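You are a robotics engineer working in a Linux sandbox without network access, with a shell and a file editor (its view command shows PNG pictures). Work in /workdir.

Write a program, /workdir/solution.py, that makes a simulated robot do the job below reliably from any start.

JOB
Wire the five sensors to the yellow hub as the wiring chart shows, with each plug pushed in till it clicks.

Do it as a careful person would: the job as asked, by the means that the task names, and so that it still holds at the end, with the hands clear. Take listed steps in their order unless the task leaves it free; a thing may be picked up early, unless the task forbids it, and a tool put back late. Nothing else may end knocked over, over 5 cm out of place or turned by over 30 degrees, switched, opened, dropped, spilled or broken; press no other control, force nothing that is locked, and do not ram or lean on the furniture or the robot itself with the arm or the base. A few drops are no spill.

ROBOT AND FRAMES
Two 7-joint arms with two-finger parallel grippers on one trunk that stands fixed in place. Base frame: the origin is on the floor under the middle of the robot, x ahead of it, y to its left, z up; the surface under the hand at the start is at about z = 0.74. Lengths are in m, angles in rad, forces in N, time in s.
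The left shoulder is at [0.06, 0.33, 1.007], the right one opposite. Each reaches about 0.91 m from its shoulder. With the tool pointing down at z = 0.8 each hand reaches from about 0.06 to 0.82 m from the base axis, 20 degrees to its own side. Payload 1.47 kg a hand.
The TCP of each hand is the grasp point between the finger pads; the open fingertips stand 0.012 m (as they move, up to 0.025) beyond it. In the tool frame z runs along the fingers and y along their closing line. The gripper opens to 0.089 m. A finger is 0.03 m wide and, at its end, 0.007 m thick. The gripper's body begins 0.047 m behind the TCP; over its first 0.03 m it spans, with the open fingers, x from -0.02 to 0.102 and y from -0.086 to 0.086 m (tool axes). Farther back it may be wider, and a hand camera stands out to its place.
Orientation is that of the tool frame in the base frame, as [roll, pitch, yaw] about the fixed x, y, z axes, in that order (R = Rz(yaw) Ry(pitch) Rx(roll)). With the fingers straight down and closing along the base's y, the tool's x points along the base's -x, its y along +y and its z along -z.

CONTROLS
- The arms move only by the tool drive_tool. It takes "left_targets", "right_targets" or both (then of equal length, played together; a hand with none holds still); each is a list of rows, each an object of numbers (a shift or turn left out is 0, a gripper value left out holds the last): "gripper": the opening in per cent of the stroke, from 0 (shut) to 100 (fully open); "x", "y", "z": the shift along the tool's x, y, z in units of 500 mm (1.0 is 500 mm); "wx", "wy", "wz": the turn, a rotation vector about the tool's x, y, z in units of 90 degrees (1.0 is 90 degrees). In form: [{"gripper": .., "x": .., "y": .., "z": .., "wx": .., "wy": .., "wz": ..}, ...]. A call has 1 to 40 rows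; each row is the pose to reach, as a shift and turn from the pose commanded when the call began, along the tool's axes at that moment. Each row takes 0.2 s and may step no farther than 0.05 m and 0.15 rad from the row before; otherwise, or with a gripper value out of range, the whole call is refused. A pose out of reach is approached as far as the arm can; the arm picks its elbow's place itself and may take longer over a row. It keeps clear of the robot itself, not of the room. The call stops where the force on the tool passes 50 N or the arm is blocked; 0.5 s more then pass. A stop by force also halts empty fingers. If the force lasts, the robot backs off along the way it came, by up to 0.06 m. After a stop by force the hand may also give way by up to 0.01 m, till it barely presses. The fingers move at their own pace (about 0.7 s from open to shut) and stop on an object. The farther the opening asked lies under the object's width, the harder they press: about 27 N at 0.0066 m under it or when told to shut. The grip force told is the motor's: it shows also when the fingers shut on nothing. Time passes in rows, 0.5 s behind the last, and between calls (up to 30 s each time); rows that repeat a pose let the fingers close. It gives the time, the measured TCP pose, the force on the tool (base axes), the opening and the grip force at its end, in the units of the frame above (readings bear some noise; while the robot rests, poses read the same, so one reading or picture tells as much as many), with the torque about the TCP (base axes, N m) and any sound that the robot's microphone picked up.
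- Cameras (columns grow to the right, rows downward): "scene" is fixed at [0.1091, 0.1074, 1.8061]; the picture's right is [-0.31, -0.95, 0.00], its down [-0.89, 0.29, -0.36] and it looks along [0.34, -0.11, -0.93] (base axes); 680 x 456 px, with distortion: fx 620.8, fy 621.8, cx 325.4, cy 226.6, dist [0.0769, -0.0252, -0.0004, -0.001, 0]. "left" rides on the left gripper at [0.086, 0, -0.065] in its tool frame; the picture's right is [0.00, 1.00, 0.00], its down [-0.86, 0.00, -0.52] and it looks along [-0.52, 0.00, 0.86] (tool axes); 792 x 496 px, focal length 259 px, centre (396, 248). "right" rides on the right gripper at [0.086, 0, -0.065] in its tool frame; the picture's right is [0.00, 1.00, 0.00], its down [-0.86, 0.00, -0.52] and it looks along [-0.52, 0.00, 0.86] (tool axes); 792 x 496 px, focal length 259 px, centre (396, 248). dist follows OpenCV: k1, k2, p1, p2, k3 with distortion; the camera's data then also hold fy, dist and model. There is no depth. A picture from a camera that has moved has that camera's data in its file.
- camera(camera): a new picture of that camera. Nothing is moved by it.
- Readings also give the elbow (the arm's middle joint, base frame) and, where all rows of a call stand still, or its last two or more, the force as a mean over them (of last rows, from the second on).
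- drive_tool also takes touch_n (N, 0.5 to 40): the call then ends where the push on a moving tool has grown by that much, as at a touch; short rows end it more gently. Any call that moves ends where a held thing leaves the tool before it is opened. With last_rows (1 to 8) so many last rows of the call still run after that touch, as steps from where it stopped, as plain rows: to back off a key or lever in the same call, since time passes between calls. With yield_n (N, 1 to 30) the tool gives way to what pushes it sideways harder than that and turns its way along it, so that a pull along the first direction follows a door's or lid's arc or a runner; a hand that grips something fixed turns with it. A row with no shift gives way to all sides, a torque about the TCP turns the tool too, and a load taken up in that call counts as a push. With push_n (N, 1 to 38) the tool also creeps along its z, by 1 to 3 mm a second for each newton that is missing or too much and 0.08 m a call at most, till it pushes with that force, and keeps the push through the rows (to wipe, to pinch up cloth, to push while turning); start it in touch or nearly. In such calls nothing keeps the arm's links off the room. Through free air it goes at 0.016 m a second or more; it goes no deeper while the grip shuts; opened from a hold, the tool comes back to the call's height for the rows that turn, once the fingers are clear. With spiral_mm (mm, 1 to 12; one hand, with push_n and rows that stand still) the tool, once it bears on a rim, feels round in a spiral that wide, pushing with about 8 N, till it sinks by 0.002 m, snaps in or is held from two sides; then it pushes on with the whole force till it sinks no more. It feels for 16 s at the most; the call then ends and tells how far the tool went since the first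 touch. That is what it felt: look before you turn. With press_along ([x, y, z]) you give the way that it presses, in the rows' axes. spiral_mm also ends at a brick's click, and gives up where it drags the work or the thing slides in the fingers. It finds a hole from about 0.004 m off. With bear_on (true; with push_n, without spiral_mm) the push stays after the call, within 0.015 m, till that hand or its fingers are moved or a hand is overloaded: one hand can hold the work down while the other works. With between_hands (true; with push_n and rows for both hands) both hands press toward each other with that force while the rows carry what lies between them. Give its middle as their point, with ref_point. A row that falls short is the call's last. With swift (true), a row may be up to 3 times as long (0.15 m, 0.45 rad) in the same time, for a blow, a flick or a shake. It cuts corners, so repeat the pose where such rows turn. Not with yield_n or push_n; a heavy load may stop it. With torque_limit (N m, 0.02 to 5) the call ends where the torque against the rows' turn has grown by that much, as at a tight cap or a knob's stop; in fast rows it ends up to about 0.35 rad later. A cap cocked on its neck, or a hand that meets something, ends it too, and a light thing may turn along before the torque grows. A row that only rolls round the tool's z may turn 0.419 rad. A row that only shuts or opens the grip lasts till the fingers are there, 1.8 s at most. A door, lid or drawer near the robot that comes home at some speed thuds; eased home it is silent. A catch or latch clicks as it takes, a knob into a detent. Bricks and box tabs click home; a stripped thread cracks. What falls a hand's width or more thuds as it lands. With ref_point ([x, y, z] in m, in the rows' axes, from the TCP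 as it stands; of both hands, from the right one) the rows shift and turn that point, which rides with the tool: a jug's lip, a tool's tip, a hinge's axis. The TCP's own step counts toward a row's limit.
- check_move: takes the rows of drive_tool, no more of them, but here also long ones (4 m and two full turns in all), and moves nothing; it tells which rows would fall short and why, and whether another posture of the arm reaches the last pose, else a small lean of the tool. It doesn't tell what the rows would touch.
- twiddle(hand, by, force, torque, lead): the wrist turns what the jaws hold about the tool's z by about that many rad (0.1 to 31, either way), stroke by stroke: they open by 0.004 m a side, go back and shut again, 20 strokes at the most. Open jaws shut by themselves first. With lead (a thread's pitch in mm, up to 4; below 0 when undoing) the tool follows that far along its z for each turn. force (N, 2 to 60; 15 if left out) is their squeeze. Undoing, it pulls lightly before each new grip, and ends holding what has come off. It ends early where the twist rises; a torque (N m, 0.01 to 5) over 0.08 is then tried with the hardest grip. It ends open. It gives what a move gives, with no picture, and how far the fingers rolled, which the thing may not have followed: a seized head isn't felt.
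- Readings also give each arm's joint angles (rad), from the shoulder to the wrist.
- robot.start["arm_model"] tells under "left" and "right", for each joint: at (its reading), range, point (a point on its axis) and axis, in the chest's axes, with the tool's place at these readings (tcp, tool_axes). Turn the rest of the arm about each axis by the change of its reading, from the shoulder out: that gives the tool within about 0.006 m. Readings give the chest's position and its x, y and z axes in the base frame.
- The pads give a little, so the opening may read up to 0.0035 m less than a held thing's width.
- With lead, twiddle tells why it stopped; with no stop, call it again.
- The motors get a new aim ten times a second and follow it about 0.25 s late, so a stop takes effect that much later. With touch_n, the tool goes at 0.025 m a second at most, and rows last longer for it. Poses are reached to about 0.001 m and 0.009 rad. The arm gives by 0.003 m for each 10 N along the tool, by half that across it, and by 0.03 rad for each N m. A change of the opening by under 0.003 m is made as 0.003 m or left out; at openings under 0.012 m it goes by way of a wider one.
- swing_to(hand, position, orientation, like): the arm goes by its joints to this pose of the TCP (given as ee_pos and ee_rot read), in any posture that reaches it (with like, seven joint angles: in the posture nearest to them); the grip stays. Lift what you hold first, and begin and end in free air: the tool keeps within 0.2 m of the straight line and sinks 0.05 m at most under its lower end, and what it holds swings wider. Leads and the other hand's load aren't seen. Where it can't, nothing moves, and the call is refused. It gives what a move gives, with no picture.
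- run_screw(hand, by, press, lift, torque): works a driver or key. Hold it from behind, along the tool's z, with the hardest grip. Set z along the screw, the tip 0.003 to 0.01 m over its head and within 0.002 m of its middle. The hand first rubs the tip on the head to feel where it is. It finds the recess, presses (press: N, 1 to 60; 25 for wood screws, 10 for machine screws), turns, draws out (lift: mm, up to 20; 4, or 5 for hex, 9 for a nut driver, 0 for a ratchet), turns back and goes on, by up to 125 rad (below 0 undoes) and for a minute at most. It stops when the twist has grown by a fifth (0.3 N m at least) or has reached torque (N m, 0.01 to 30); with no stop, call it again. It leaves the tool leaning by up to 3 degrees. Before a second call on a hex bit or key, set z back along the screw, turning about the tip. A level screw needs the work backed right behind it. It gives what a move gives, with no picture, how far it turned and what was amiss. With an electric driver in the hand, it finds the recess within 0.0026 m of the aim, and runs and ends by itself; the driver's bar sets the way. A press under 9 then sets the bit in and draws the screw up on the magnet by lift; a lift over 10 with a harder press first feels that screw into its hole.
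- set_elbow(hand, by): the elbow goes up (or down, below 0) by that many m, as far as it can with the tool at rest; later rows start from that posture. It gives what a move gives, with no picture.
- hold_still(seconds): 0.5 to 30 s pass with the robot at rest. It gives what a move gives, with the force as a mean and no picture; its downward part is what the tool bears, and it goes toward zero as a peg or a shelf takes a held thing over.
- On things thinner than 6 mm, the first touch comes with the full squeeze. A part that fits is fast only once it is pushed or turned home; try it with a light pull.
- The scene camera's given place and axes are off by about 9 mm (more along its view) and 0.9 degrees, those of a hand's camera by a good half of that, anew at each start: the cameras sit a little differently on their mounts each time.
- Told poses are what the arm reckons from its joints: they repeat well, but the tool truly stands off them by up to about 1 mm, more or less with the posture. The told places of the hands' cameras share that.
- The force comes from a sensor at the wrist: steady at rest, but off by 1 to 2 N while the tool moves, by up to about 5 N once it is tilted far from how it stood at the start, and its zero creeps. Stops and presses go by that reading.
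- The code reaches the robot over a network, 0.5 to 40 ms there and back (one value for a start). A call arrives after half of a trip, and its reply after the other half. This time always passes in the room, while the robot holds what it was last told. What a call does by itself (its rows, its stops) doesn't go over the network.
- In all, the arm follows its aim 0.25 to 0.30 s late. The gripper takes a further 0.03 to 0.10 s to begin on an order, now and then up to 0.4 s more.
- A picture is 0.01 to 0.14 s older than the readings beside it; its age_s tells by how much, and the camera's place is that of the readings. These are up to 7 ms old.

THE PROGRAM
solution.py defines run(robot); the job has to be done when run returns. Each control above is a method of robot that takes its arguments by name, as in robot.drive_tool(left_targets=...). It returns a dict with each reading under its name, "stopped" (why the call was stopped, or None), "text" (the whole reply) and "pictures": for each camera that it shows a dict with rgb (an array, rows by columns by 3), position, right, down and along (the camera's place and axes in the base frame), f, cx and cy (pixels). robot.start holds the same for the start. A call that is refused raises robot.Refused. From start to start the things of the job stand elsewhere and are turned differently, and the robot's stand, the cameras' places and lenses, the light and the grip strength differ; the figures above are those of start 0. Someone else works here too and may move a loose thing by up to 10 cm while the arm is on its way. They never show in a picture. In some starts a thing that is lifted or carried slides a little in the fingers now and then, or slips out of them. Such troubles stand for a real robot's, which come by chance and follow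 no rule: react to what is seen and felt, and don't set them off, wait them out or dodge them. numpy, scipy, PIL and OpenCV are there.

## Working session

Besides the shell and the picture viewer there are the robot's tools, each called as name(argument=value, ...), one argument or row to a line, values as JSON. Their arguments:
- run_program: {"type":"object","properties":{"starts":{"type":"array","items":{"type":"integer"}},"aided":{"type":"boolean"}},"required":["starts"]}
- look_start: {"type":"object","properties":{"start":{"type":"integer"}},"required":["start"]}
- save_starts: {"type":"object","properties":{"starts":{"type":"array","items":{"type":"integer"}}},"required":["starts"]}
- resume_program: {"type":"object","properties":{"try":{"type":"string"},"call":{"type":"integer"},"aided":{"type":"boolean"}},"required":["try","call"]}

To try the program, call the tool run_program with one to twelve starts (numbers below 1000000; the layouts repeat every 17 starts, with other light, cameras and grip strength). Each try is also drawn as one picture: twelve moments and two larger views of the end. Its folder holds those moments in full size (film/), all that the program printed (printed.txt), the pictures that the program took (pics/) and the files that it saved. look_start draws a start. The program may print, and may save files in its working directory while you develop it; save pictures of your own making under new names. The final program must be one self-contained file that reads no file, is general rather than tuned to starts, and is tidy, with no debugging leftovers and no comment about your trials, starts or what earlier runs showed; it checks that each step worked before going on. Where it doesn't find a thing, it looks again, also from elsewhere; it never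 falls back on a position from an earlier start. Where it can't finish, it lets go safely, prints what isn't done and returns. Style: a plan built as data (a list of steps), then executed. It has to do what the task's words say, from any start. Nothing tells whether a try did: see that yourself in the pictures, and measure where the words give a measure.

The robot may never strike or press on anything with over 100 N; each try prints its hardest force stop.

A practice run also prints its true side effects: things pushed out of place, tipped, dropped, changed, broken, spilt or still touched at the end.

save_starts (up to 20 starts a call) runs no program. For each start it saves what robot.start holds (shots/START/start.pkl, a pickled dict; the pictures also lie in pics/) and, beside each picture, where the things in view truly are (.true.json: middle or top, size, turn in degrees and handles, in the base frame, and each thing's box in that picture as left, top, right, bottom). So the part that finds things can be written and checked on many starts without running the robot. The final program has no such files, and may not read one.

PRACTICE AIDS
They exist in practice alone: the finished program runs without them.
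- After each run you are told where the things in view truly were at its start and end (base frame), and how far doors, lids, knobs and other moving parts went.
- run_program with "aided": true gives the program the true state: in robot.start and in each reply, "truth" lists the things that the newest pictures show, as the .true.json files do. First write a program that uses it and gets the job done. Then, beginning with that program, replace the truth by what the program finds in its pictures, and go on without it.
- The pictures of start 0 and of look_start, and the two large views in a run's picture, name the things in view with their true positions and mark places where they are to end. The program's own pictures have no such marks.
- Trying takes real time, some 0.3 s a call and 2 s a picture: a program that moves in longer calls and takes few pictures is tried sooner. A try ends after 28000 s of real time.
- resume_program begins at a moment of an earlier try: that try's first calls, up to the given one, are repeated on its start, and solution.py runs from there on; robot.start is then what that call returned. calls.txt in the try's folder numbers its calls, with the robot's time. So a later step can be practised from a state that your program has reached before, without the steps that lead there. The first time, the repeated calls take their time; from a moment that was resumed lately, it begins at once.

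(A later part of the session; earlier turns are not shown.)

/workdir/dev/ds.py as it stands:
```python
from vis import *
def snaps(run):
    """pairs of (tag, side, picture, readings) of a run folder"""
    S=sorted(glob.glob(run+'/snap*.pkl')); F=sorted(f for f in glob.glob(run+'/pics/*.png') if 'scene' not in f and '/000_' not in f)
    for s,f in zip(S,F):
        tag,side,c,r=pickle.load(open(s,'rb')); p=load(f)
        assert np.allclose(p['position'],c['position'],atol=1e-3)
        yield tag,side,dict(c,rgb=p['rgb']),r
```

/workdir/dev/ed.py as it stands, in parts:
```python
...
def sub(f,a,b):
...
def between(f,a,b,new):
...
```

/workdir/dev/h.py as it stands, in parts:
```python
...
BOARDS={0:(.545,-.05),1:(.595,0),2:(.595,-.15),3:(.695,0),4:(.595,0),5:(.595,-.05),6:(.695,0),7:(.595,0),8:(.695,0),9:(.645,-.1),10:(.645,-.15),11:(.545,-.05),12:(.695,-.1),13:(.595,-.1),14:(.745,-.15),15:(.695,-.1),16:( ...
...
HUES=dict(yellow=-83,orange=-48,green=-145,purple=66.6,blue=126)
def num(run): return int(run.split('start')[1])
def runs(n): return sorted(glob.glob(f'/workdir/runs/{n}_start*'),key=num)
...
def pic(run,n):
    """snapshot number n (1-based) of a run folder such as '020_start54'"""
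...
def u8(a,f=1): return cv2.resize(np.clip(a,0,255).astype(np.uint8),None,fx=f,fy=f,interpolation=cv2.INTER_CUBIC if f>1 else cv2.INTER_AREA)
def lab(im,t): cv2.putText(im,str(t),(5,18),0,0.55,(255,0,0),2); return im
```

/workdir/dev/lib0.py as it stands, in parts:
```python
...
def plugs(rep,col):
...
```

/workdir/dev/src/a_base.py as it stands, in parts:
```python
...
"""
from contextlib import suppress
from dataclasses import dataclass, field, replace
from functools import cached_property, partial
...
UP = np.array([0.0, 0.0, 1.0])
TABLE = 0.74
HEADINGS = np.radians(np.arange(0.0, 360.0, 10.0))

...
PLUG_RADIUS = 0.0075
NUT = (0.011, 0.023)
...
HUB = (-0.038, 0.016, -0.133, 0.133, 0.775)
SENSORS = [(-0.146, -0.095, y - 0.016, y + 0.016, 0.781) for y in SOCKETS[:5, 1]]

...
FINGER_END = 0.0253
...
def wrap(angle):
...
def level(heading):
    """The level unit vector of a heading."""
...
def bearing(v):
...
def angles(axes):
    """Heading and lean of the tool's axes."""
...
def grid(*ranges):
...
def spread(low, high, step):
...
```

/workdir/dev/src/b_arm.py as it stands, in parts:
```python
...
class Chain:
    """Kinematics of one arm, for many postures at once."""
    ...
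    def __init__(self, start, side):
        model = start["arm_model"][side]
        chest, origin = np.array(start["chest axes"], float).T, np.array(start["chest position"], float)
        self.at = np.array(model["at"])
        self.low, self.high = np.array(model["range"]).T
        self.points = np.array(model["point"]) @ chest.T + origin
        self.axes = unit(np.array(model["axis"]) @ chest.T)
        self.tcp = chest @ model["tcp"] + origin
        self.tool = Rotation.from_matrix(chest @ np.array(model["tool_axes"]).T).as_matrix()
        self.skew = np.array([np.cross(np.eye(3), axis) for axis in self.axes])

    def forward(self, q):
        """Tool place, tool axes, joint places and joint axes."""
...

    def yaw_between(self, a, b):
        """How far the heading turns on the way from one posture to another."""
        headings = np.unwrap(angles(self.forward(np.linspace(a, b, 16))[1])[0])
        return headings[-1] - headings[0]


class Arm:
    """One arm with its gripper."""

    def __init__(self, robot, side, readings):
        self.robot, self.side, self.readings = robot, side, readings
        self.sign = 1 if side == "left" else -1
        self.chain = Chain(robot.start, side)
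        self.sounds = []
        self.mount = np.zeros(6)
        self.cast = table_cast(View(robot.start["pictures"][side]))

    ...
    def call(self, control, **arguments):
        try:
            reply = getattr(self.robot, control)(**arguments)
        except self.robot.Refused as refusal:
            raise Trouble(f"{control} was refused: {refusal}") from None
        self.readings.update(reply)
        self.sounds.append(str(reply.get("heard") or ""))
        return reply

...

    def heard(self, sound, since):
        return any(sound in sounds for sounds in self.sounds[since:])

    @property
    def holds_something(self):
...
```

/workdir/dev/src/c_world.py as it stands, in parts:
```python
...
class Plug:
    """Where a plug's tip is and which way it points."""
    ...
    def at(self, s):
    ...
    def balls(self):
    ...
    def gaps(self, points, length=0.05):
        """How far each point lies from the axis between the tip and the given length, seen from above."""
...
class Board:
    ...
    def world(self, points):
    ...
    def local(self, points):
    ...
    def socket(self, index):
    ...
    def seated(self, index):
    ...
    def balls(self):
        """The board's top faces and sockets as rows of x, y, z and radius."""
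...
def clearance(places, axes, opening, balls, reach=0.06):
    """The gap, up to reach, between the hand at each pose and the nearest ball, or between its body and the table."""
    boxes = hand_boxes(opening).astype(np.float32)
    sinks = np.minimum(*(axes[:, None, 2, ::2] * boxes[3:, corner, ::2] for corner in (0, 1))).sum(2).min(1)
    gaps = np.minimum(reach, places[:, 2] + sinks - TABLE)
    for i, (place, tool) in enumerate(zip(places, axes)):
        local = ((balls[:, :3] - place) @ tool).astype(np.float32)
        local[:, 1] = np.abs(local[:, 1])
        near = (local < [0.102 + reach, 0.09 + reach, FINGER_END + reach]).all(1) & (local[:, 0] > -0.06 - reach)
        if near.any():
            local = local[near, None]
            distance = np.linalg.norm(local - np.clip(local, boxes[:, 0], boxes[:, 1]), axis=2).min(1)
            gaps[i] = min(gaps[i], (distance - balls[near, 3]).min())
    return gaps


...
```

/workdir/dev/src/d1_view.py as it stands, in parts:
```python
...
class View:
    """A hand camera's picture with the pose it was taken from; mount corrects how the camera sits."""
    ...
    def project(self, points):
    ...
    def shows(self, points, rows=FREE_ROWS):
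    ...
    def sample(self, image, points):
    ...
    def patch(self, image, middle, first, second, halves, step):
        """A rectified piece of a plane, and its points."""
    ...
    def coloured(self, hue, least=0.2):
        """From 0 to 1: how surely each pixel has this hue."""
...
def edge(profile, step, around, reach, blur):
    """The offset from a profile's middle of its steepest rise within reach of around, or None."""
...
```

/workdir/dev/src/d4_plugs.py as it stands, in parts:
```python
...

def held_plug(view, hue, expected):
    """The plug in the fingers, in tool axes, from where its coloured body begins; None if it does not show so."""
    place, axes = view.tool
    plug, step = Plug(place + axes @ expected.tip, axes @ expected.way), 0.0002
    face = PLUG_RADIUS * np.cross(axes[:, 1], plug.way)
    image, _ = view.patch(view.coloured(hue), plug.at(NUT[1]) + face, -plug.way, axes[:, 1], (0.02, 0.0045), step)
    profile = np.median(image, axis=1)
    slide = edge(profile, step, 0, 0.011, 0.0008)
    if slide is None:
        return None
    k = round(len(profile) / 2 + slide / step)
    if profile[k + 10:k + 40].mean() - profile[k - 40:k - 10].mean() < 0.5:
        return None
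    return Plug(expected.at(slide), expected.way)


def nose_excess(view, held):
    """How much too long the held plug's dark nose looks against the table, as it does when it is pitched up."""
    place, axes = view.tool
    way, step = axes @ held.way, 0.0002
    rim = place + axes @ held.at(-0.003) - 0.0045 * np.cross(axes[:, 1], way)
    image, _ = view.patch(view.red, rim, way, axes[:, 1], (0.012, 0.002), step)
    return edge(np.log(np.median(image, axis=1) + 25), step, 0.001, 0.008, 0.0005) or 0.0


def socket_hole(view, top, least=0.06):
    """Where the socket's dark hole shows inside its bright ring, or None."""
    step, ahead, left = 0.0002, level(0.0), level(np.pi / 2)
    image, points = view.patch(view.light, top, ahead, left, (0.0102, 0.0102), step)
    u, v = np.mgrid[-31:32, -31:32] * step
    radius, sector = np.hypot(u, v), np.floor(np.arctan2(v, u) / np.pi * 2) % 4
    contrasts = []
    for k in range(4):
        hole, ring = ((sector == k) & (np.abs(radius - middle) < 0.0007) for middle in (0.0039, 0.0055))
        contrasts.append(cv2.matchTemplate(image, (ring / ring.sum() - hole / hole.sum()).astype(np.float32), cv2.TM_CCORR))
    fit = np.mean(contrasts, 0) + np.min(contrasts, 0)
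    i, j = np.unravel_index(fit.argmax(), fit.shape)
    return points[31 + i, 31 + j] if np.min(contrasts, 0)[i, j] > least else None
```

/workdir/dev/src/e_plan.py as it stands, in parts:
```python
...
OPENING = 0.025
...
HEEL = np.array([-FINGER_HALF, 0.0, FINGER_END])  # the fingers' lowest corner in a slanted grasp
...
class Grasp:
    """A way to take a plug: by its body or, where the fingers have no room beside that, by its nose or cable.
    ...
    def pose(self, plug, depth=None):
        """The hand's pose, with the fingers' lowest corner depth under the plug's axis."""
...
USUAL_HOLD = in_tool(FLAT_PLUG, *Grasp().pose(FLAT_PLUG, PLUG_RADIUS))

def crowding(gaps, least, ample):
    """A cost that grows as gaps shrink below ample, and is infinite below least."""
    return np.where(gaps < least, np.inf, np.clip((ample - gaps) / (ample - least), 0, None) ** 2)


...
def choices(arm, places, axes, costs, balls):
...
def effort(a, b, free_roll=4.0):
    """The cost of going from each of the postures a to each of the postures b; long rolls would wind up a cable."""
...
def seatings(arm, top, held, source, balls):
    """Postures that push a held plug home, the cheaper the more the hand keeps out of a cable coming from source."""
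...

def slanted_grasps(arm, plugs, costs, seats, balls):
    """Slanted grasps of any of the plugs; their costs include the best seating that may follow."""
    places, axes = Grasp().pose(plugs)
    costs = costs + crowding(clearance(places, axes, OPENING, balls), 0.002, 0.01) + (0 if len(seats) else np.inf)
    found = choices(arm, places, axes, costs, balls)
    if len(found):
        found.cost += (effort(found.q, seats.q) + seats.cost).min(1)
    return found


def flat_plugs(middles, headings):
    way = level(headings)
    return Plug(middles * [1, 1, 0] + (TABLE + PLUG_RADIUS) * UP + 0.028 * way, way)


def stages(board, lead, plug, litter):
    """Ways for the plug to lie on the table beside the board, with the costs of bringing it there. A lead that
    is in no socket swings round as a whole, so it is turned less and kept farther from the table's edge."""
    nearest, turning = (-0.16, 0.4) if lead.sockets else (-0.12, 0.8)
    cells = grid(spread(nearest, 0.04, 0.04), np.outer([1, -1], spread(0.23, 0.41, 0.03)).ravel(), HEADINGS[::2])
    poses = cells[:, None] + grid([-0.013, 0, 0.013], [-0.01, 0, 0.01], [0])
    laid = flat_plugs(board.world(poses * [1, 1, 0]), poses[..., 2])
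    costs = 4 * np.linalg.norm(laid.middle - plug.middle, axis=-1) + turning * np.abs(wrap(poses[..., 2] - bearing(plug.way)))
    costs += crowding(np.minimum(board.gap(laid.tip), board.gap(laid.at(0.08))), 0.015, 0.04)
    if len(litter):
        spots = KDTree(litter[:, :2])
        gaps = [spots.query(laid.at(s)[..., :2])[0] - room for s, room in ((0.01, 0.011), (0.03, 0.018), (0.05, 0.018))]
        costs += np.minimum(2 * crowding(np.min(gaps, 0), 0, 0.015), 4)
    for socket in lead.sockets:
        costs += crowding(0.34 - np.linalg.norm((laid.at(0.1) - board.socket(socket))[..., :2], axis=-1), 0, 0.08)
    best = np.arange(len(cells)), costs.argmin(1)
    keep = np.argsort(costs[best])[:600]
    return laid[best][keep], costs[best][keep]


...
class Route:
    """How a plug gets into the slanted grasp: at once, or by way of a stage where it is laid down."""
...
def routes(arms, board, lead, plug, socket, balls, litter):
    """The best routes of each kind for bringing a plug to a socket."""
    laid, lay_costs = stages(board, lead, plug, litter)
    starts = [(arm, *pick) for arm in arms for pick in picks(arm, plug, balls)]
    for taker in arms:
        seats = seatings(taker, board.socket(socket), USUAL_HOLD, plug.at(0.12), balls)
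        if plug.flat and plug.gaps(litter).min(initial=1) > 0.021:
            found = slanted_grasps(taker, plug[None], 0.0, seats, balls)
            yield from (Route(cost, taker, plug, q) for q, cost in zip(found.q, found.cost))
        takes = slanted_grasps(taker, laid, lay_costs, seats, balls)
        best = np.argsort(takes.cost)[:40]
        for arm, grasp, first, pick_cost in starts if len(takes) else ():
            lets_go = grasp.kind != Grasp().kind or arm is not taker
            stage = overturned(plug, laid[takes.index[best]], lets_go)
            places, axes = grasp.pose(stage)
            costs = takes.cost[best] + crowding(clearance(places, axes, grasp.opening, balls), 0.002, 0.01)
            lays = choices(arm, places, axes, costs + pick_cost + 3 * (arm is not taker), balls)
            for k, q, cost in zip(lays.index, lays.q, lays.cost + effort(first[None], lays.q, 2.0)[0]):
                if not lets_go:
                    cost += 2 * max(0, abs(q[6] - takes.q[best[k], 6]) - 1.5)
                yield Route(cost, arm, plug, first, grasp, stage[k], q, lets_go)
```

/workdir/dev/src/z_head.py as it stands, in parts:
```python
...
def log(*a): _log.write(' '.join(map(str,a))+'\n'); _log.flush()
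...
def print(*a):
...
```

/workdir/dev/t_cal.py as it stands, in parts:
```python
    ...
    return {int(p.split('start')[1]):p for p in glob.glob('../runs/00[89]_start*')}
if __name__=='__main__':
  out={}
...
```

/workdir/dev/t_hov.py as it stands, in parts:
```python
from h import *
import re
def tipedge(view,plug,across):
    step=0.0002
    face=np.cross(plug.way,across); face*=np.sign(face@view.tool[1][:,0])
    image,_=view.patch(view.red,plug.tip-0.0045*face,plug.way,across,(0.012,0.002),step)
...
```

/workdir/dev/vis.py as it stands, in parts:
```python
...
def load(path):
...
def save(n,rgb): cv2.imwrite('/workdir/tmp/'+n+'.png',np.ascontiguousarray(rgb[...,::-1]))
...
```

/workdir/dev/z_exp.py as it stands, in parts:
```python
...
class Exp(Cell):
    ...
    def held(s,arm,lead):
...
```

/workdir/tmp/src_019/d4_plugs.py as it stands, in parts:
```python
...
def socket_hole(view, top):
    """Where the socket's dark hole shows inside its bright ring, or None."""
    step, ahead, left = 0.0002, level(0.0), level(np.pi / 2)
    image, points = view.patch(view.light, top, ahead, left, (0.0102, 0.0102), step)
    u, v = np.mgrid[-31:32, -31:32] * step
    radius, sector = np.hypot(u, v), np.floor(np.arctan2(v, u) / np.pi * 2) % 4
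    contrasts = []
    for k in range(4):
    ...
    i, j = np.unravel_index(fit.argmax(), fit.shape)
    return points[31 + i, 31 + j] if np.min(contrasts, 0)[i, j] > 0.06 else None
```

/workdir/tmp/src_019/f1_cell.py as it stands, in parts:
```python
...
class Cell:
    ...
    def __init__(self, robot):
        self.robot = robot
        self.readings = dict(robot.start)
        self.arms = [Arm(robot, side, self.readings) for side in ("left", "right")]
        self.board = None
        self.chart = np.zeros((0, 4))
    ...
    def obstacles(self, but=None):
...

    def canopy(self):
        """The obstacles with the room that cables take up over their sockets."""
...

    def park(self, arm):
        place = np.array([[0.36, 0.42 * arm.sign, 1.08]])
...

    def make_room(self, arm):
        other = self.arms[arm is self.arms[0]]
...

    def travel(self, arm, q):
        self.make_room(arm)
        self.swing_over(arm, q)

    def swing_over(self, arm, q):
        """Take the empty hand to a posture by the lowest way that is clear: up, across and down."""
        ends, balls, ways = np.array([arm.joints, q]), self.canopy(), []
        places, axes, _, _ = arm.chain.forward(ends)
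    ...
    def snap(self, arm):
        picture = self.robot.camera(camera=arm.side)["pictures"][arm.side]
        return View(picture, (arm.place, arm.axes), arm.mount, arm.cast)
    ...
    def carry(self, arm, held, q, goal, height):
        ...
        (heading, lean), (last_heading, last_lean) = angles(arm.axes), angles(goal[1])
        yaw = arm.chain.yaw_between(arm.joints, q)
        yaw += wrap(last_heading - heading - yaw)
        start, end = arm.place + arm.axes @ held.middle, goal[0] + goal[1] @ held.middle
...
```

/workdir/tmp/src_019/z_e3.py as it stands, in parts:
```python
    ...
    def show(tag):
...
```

```bash
cd /workdir/runs; for s in 020_start*; do echo ${s: -2} $(grep -A2 "  route" $s/log.txt | grep "route\|closed" | sed 's/.*cost [0-9.]* \(.\).*/\1/; s/.*closed w=0.0\([0-9]*\) gf=\([0-9.]*\).*/\2/' | tr '\n' ' ' | sed 's/\([lr]\) \([0-9]\)/\1\2/g; s/[lr] //g'); done; for s in 020_start*; do echo ${s: -2} $(grep "nose" $s/log.txt | sed 's/.*s=\([0-9]*\).*/\1/' | tr '\n' ' '); done
```

```text
52 l2.3 r2.7 r2.2 l2.4 l1.3 r27.2 r1.9
54 l24.3 l1.4 r23.4 r2.9 r1.6 l2.2 l2.1 l23.8 l1.9 r3.2
55 l2.2 l1.7 l22.9 l1.7
56 r27.9 l3.4 l28.5 l2.2 l2.4 l2.0 r28.4 r1.8
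57 l22.1 l1.2 r2.5 r2.7 l2.4 l2.8 l2.3 l2.0 l2.2 r2.0 r21.0 l2.5
58 l2.8 l2.4 l25.8 l25.9 l26.1 l26.1 l26.3 l25.8 l2.3 r25.9 r2.6
59 l2.6 l1.6 l2.3 r18.5 r1.9 l2.1 l2.2 l2.3 r1.7 r1.4
60 l2.8 r1.3 l2.3 r3.1 r2.5
61 r24.1 r2.5 r2.8 l23.7 l3.2 r1.8 r2.8 r1.9
63 l1.0 l27.6 l1.6 r1.4 l2.8 l1.8 l27.6 l1.2 l1.8 l1.4 l1.8 r2.2 r2.3 r2.0
65 l27.6 l2.8 r0.8 l2.2 l1.5 l1.8 l2.7 r2.3 r25.1 r1.2
66 l23.4 l3.2 r24.6 l1.7 l2.8 l2.1 l3.0 r2.8
52 27 26 23 25 27 27 28 15 26 27 27 25 26 27
54 34 38 28 21 26 27 27 28 27 26 27 27
55 25 28 28 27 26 28 27 27 27 27 26 27 27
56 27 28 26 26 26 24 26 20 20 24 26 22
57 27 27 27 27 25 23 24 27 26 24 23 19 26 26 32 27 27 26 18 26 34 32
58 26 26 27 26 28 27 23 28 27 26 27 27
59 25 26 27 35 28 25 27 27 24 27 28
60 26 24 25 27 26 26 26 27 26 27
61 27 26 21 19 28 27 28 27 26 25 27 21 19 25
63 27 26 25 26 24 27 25 29 28 23 21 20 26 27
65 34 26 28 27 20 36 24 25 26 28 26 29 26
66 27 17 25 27 25 36 26 28 27 27 27
```

```bash
cd /workdir/dev; python3 - <<E
from h import *
ims=[]
for i in (0,2,3,5,9,10,14,15,16):
    p=vis.load(f'/workdir/shots/{i}/pics/000_scene.png'); im=u8(p['rgb']); B=Board(*BOARDS[i],0)
    v=View(p)
    for y in (0.47,-0.47,0.35,-0.35):
        for x in (0.08,-0.05):
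            q=v.project(B.world([x,y,TABLE])); cv2.circle(im,tuple(int(a) for a in q),4,(255,0,0),-1)
    ims.append(lab(u8(im,0.75),i))
vis.save('a',vis.grid(ims,3))
E
```

```text
(no output)
```

View /workdir/tmp/a.png

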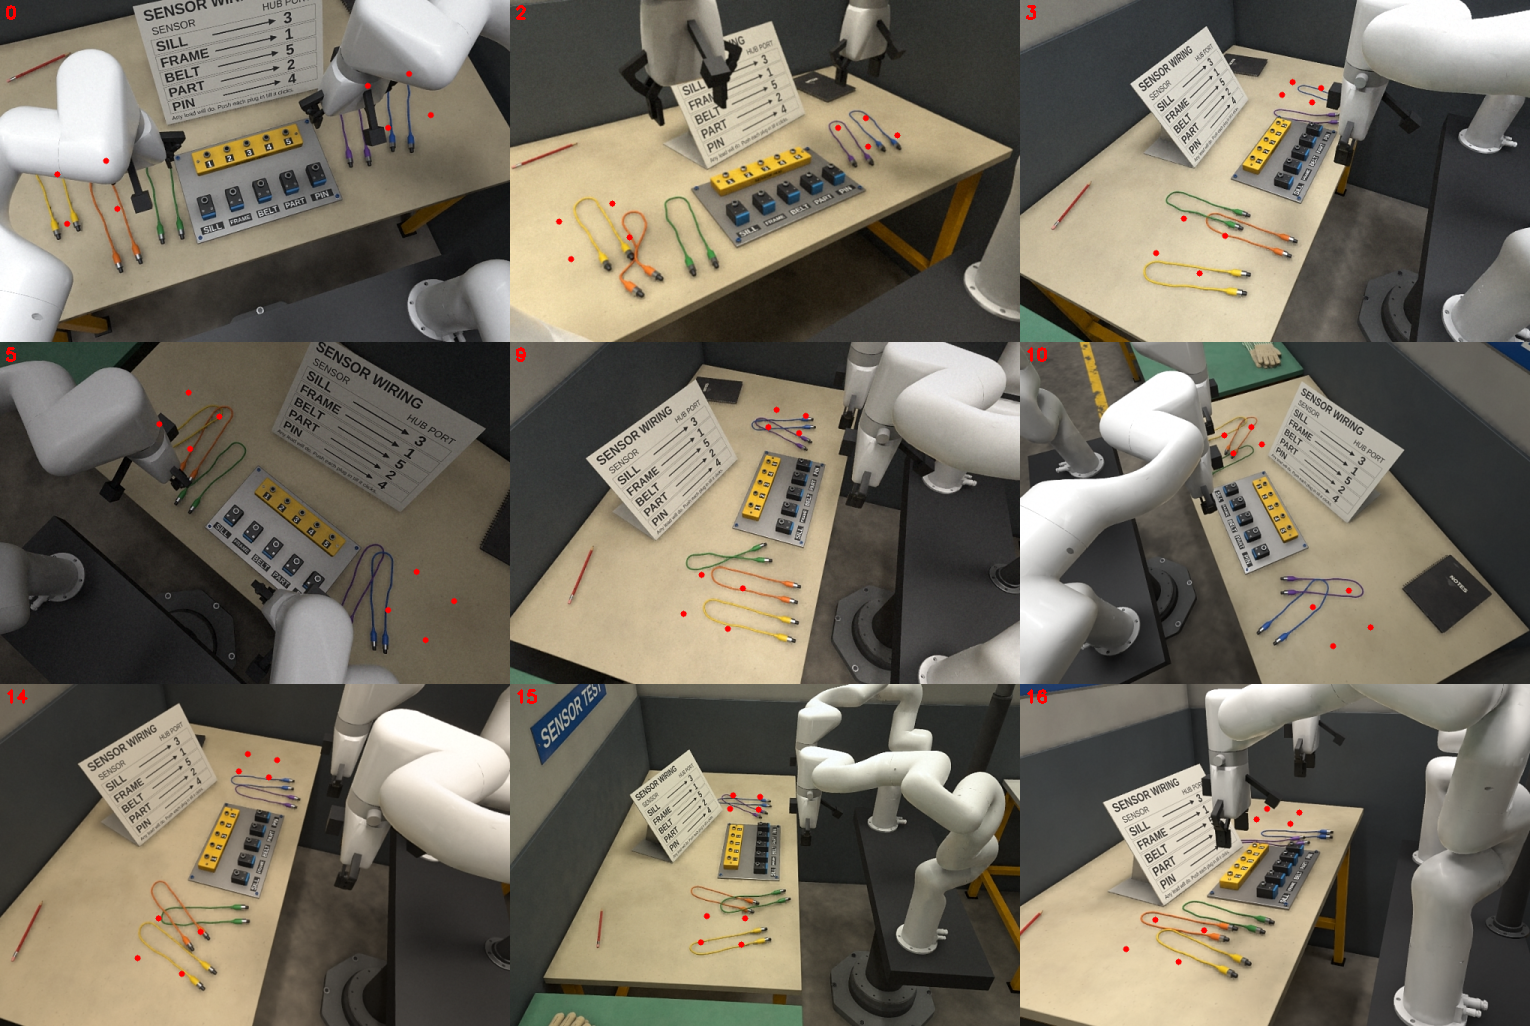

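```bash
cd /workdir/dev; cat > t_held.py <<'E'
from h import *
from multiprocessing import Pool
def held_plug2(view, hue, expected):
    place, axes = view.tool
    plug, step = Plug(place + axes @ expected.tip, axes @ expected.way), 0.0002
    face = PLUG_RADIUS * np.cross(axes[:, 1], plug.way)
    image, _ = view.patch((view.chroma * np.exp(-1j * hue)).real, plug.at(NUT[1]) + face, -plug.way, axes[:, 1], (0.022, 0.0045), step)
    profile = np.median(image, axis=1)
    slide = edge(profile, step, 0, 0.0135, 0.0008)
    if slide is None: return None,0,0
    k = round(len(profile) / 2 + slide / step)
    return slide, profile[k + 10:k + 40].mean(), profile[k - 40:k - 10].mean()
def one(run):
    out=[]; hu={}
    for n,f in enumerate(sorted(glob.glob(run+'/snap*.pkl')),1):
        tag=pickle.load(open(f,'rb'))[0]
        if not tag.startswith(('hover','settle')): continue
        v=pic(os.path.basename(run),n); place,axes=v.tool
        c=place+axes@USUAL_HOLD.at(0.0235)
        T=[t for t in v.r['truth'] if t['name'].endswith('plug')]
        if not T: continue
        t=min(T,key=lambda t:np.linalg.norm(t['centre']-c)); d=(c-t['centre'])@(axes@USUAL_HOLD.way)
        if np.linalg.norm(t['centre']-c)>0.02: continue
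        hue=np.radians(HUES[t['name'].split()[0]])
        old=held_plug(v,hue,USUAL_HOLD); s,a,b=held_plug2(v,hue,USUAL_HOLD)
        out.append((num(run),n,tag[:3],t['name'][:2],round(d*1e3,1),None if old is None else round((USUAL_HOLD.tip-old.tip)@USUAL_HOLD.way*1e3,1),None if s is None else round(s*1e3,1),round(float(a),2),round(float(b),2),t['tilt']))
    return out
if __name__=='__main__':
    R=sum(Pool(6).map(one,runs('020')),[])
    print(len(R))
    for r in R:
        if r[5] is None or r[6] is None or abs(r[6]-r[4])>2.2 or r[7]-r[8]<0.3: print(*r)
    e=np.array([r[6]-r[4] for r in R if r[6] is not None]); print(np.percentile(e,[5,25,50,75,95]))
    e=np.array([r[5]-r[4] for r in R if r[5] is not None]); print(np.percentile(e,[5,25,50,75,95]))
    print(np.percentile([r[7]-r[8] for r in R],[1,5,25,50]))
    for run in runs('020'):
        r=pickle.load(open(sorted(glob.glob(run+'/snap*.pkl'))[-1],'rb'))[3]; print([t['top_z'] for t in r['truth'] if t['name'].endswith('lead')],end=' ')
E
nproc; python3 t_held.py
```

```text
2
309
52 51 set or 11.7 None 12.0 0.9 -0.08 90
52 52 hov or 11.5 None 11.8 1.03 0.07 8
52 84 set pu 2.3 -0.2 -0.0 0.75 0.06 90
54 14 set gr -10.1 None -11.4 0.66 0.01 90
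54 15 set gr -15.3 None 4.8 0.74 0.71 92
54 57 set ye 12.8 None None 0.0 0.0 90
54 58 set ye 18.6 None 6.8 -0.12 -0.1 90
54 69 hov bl 1.9 None 1.9 0.42 -0.14 1
54 74 hov bl 0.2 None 1.3 0.41 -0.09 1
55 67 hov ye 1.1 6.1 -1.4 0.83 0.05 1
57 23 hov gr 0.5 -7.1 -7.1 0.57 -0.0 1
57 35 set pu 2.5 -0.3 -0.2 0.75 0.07 90
57 40 set pu 4.0 1.3 1.4 0.76 0.07 90
57 41 hov pu 3.3 -1.7 -1.7 0.77 -0.04 0
57 47 hov or 2.8 None 3.2 0.71 0.08 5
57 72 set ye 11.6 None 11.8 1.09 -0.11 90
57 93 set bl 2.3 -0.2 -0.1 0.75 0.1 90
57 123 set ye -4.0 -7.0 -6.6 1.04 0.01 90
58 36 set bl 1.7 -1.5 -1.3 0.77 0.1 90
58 42 hov or -0.1 None 0.2 0.71 0.08 0
58 87 set pu 2.2 -0.2 -0.1 0.77 0.07 90
60 34 hov or 0.1 None 1.3 0.72 0.06 3
60 39 hov or 0.5 None 1.9 0.72 0.05 1
61 40 hov or 0.9 None 0.2 0.63 -0.02 3
61 49 set ye 3.8 1.0 1.4 1.25 -0.04 90
63 35 hov pu 3.7 -2.3 -2.2 0.78 -0.03 1
63 40 hov or 3.6 None 3.0 0.62 0.03 1
63 52 set ye 12.3 None 11.6 1.15 -0.13 90
63 81 set bl 3.7 0.6 0.9 0.77 0.11 90
65 70 set bl 0.6 -2.1 -1.9 0.76 0.11 90
[-2.2 -1.  -0.3  0.3  1.1]
[-2.34 -1.1  -0.3   0.4   1.34]
[0.445 0.594 0.68  0.75 ]
[0.864, 0.856, 0.849, 0.862, 0.85] [0.853, 0.852, 0.855, 0.854, 0.044] [0.856, 0.859, 0.851, 0.848, 0.855] [0.854, 0.878, 0.853, 0.851, 0.859] [0.854, 0.86, 0.848, 0.85, 0.856] [0.854, 0.858, 0.851, 0.874, 0.852] [0.856, 0.862, 0.855, 0.852, 0.851] [0.848, 0.01, 0.856, 0.885, 0.861] [0.856, 0.851, 0.85, 0.853, 0.859] [0.855, 0.852, 0.852, 0.903, 0.858] [0.852, 0.857, 0.911, 0.849, 0.856] [0.868, 0.851, 0.848, 0.851, 0.857] 
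```

```bash
cd /workdir/dev; cat > t_seat.py <<'E'
from h import *
R=[]
for run in runs('020'):
    L=[l for l in open(run+'/log.txt') if l.startswith('  pic')]
    ns=[int(l.split()[1]) for l in L if 'look_twice<g' in l or 'look_twice<inspect' in l]
    for n in ns:
        vs=[pic(os.path.basename(run),k) for k in (n-1,n)]; B=vs[0].board
        T=[t for v in vs for t in v.r['truth'] if t['name'].endswith('plug')]; o=[]
        for s,name in {6:'gr',3:'gr',9:'pu',2:'pu',0:'or',7:'or',5:'ye',1:'ye',4:'bl',8:'bl'}.items():
            p=B.seated(s); t=min(T,key=lambda t:np.linalg.norm(t['centre']-p.at(0.0235))); full=np.linalg.norm(t['centre']-p.at(0.0235))<0.006
            hue=np.radians([h for k,h in HUES.items() if k.startswith(t['name'][:2] if full else name)][0])
            pts=p.at(np.linspace(0.026,0.04,6))
            sc=[float(v.sample(v.coloured(hue),pts).mean()) if v.shows(pts).all() else -1 for v in vs]
            hole=[int(socket_hole(v,B.socket(s),0.3) is not None) for v in vs]
            R.append((full,max(sc),min(sc)))
            if not full or max(sc)<0.7: o.append(f"{s}{'F' if full else 'E'}{np.round(sc,2)}{hole}")
        print(num(run),n,*o)
R=np.array(R); print(np.percentile(R[R[:,0]==1,1],[0,2,10,50]),np.percentile(R[R[:,0]==0,1],[50,90,100]))
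E
python3 t_seat.py; grep -h "!!" ../runs/020_start*/log.txt | cut -c1-60 | sort | uniq -c
```

```text
52 87
54 236 0F[-1 -1][0, 0] 4E[0. 0.][0, 0] 8E[0. 0.][1, 1]
54 429 0F[-1 -1][0, 0] 4E[0. 0.][0, 0] 8E[0. 0.][1, 1]
55 79
56 90
57 106 2E[0. 0.][1, 1] 1E[0. 0.][1, 1]
57 127 0E[0. 0.][1, 1]
58 95
59 69
60 349 0F[-1 -1][0, 0] 4E[0. 0.][1, 1] 8E[0. 0.][1, 1]
60 543 0F[-1 -1][0, 0] 4E[0. 0.][1, 1] 8E[0. 0.][1, 1]
61 145 1E[0. 0.][0, 1]
61 243 1E[0. 0.][0, 1]
63 84 2E[0. 0.][1, 1] 0F[-1 -1][0, 0]
63 91 0F[-1 -1][0, 0]
65 81 4F[-1 -1][0, 0]
66 161 7E[0.01 0.  ][1, 1] 5F[0.5  0.67][0, 0]
66 259 7E[0.01 0.  ][1, 1] 5F[0.46 0.67][0, 0]
[-1.    -1.     0.985  1.   ] [0.    0.003 0.011]
      4      !! drive_tool None stopped in row 1 (left hand): the he
      4      !! drive_tool None stopped in row 1 (right hand): the h
      1      !! drive_tool None stopped in row 18 (left hand): the h
      2      !! drive_tool None stopped in row 3 (right hand): the h
      1      !! drive_tool None stopped in row 6 (right hand): the f
      2      !! drive_tool pop None
      1      !! drive_tool thud None
      1      !! drive_tool thud, thud, thud None
      1      !! swing_to pop, thud None
      1      !! swing_to thud None
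```

```bash
cd /workdir/runs; cat 020_start*/log.txt | grep "  nose" | python3 -c "
import sys,numpy as np
A=np.array([[float(l.split()[1]),float(l.split()[2][2:]),float(l.split()[3])] for l in sys.stdin if 'None' not in l])
f=abs(A[:,2]-90)<=2
print(len(A),f.sum(),np.percentile(A[f,0],[0,2,10,50,90,98,100])); print(A[~f].tolist())
"; cd ../dev; cat ed.py
```

```text
158 142 [-6.5   -3.772 -1.3   -0.6   -0.1    0.118  0.2  ]
[[1.1, 23.5, 96.0], [0.5, 24.8, 93.0], [2.4, 20.1, 104.0], [-3.3, 24.9, 81.0], [1.9, 23.2, 97.0], [2.0, 19.4, 102.0], [1.7, 32.4, 98.0], [1.4, 23.6, 96.0], [-0.3, 26.4, 93.0], [0.4, 26.0, 93.0], [2.7, 21.5, 102.0], [3.0, 21.8, 103.0], [2.3, 23.0, 104.0], [3.1, 20.2, 101.0], [-2.2, 24.2, 86.0], [0.3, 17.3, 93.0]]
import os
os.chdir('/workdir/dev/src')
def sub(f,a,b):
    s=open(f).read(); assert s.count(a)==1,(f,s.count(a),a); open(f,'w').write(s.replace(a,b))
def between(f,a,b,new):
    s=open(f).read(); i=s.index(a); j=s.index(b,i+1) if b else len(s); open(f,'w').write(s[:i]+new+s[j:])
```

```bash
cp -r /workdir/dev/src /workdir/tmp/src_020; cd /workdir/dev; python3 - <<'E'
from ed import *
# ---- arm
sub('b_arm.py','''    def yaw_between(self, a, b):
        """How far the heading turns on the way from one posture to another."""
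        headings = np.unwrap(angles(self.forward(np.linspace(a, b, 16))[1])[0])
        return headings[-1] - headings[0]

''','''    def heading(self, q):
        """The tool's heading in each posture, counted on through the whole turns of the wrist."""
        roll = self.sign * np.atleast_2d(q)[:, 6]
        return roll + wrap(angles(self.forward(q)[1])[0] - roll)

''')
sub('b_arm.py','''        model = start["arm_model"][side]
''','''        model, self.sign = start["arm_model"][side], 1 if side == "left" else -1
''')
sub('b_arm.py','''    def __init__(self, robot, side, readings):
        self.robot, self.side, self.readings = robot, side, readings
        self.sign = 1 if side == "left" else -1
        self.chain = Chain(robot.start, side)
        self.sounds = []
''','''    def __init__(self, robot, side, readings, sounds):
        self.robot, self.side, self.readings, self.sounds = robot, side, readings, sounds
        self.chain = Chain(robot.start, side)
        self.sign = self.chain.sign
''')
sub('b_arm.py','''self.sounds.append(str(reply.get("heard") or ""))''','''self.sounds.update(re.findall(r"\\w+", str(reply.get("heard") or "")))''')
sub('b_arm.py','''    def heard(self, sound, since):
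        return any(sound in sounds for sounds in self.sounds[since:])

''','')
sub('a_base.py','from contextlib import suppress\n','import re\nfrom collections import Counter\nfrom contextlib import suppress\n')
sub('a_base.py','TABLE = 0.74\n','TABLE = 0.74\n')
sub('a_base.py','''SENSORS = [''','''TABLE_EDGE = -0.263
SENSORS = [''')
# ---- world
sub('c_world.py','''        near = (local < [0.102 + reach, 0.09 + reach, FINGER_END + reach]).all(1) & (local[:, 0] > -0.06 - reach)
''','''        near = (local - reach - balls[:, 3:] < [0.102, 0.09, FINGER_END]).all(1) & (local[:, 0] + reach + balls[:, 3] > -0.06)
''')
# ---- plugs
between('d4_plugs.py','def held_plug','def nose_excess','''def held_plug(view, hue, expected):
    """The plug in the fingers, in tool axes, from where its coloured body begins; None if that does not show."""
    place, axes = view.tool
    plug, step = Plug(place + axes @ expected.tip, axes @ expected.way), 0.0002
    middle = plug.at(NUT[1]) + PLUG_RADIUS * np.cross(axes[:, 1], plug.way)
    image, _ = view.patch((view.chroma * np.exp(-1j * hue)).real, middle, -plug.way, axes[:, 1], (0.022, 0.0045), step)
    profile = np.median(image, axis=1)
    slide = edge(profile, step, 0, 0.0135, 0.0008)
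    if slide is None:
        return None
    k = round(len(profile) / 2 + slide / step)
    if profile[k + 10:k + 40].mean() - profile[k - 40:k - 10].mean() < 0.35:
        return None
    return Plug(expected.at(slide), expected.way)


''')
sub('d4_plugs.py','def socket_hole(view, top, least=0.06):','''def shows_plug(view, hue, plug):
    return view.sample(view.coloured(hue), plug.at(np.linspace(0.026, 0.04, 6))).mean() > 0.4


def socket_hole(view, top):''')
sub('d4_plugs.py','> least else None','> 0.06 else None')
# ---- plan
sub('e_plan.py','''def crowding(''','''def overhang(held):
    """How far a held plug's tip stands out beyond the fingers' heel."""
    return (held.tip - HEEL) @ held.way


def crowding(''')
between('e_plan.py','def slanted_grasps','def flat_plugs','''def onward_costs(arm, q, plugs, seats, top, anchors):
    """The cost of going from each posture q, holding its plug, to each seating. Where the lead's other end is
    fast at an anchor, the cable must not get wound round the fingers, or they would pull the plug out again."""
    costs = effort(q, seats.q) + seats.cost
    for anchor in anchors:
        before, after = bearing(anchor - plugs.middle), bearing(anchor - top)
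        cable = wrap(before - bearing(-plugs.way)) + wrap(after - before) + arm.chain.heading(q)
        costs += 3 * np.maximum(np.abs(cable[:, None] - arm.chain.heading(seats.q)) - 2.2, 0) ** 2
    return costs


def slanted_grasps(arm, plugs, costs, balls):
    """Slanted grasps of any of the plugs."""
    places, axes = Grasp().pose(plugs)
    return choices(arm, places, axes, costs + crowding(clearance(places, axes, OPENING, balls), 0.002, 0.01), balls)


''')
sub('e_plan.py','''    cells = grid(spread(nearest, 0.04, 0.04), np.outer([1, -1], spread(0.23, 0.41, 0.03)).ravel(), HEADINGS[::2])
''','''    cells = grid(spread(nearest, 0.12, 0.04), np.outer([1, -1], spread(0.23, 0.44, 0.03)).ravel(), HEADINGS[::2])
''')
sub('e_plan.py','''    costs = 4 * np.linalg.norm(laid.middle - plug.middle, axis=-1) + turning * np.abs(wrap(poses[..., 2] - bearing(plug.way)))
''','''    turns = wrap(poses[..., 2] - bearing(plug.way))
    costs = 4 * np.linalg.norm(laid.middle - plug.middle, axis=-1) + turning * np.abs(turns)
    if not lead.sockets:
        rest = level(board.yaw - turns) @ (lead.spots[::8] - plug.middle).T
        costs += 25 * np.maximum(TABLE_EDGE + 0.05 - poses[..., 0] - rest.min(-1, initial=0), 0)
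''')
between('e_plan.py','    for taker in arms:','        best = np.argsort(takes.cost)','''    top, anchors = board.socket(socket), board.socket(lead.sockets)

    def takings(arm, seats, plugs, costs):
        found = slanted_grasps(arm, plugs, costs + (0 if len(seats) else np.inf), balls)
        if len(found):
            found.cost += onward_costs(arm, found.q, plugs[found.index], seats, top, anchors).min(1)
        return found

    for taker in arms:
        seats = seatings(taker, top, USUAL_HOLD, plug.at(0.12), balls)
        if plug.flat and plug.gaps(litter).min(initial=1) > 0.021:
            found = takings(taker, seats, plug[None], 0.0)
            yield from (Route(cost, taker, plug, q) for q, cost in zip(found.q, found.cost))
        takes = takings(taker, seats, laid, lay_costs)
''')
# ---- cell
sub('f1_cell.py','''        self.readings = dict(robot.start)
        self.arms = [Arm(robot, side, self.readings) for side in ("left", "right")]
''','''        self.readings, self.sounds = dict(robot.start), Counter()
        self.arms = [Arm(robot, side, self.readings, self.sounds) for side in ("left", "right")]
''')
between('f1_cell.py','    def canopy','    def park','''    def canopy(self, height=0.07, radius=0.04):
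        """The obstacles with the room that cables take up over their sockets."""
        arches = [[*(self.board.socket(s) + height * UP), radius] for lead in self.leads for s in lead.sockets]
        return np.vstack([self.obstacles()] + arches)

    def is_parked(self, arm):
        return arm.place[1] * arm.sign > 0.38 and arm.place[2] > 1.0

''')
between('f1_cell.py','    def make_room','    def swing_over','''    def travel(self, arm, q):
        other = self.arms[arm is self.arms[0]]
        if not self.is_parked(other):
            self.park(other)
        self.swing_over(arm, q)

''')
sub('f1_cell.py','np.array([arm.joints, q]), self.canopy(), []','np.array([arm.joints, q]), self.canopy(0.09, 0.08), []')
sub('f1_cell.py','self.robot.camera(camera=arm.side)["pictures"]','arm.call("camera", camera=arm.side)["pictures"]')
sub('f1_cell.py','''        yaw = arm.chain.yaw_between(arm.joints, q)
''','''        yaw = np.diff(arm.chain.heading([arm.joints, q]))[0]
''')
E
sed -n '/def socket(/,+2p' src/c_world.py; grep -n "make_room" src/*.py; grep -h "heard" ../runs/020_start57/calls.txt | head -3; grep -n "pop" ../runs/020_start57/calls.txt | head -3
```

```text
    def socket(self, index):
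        return self.world(SOCKETS[index])
```

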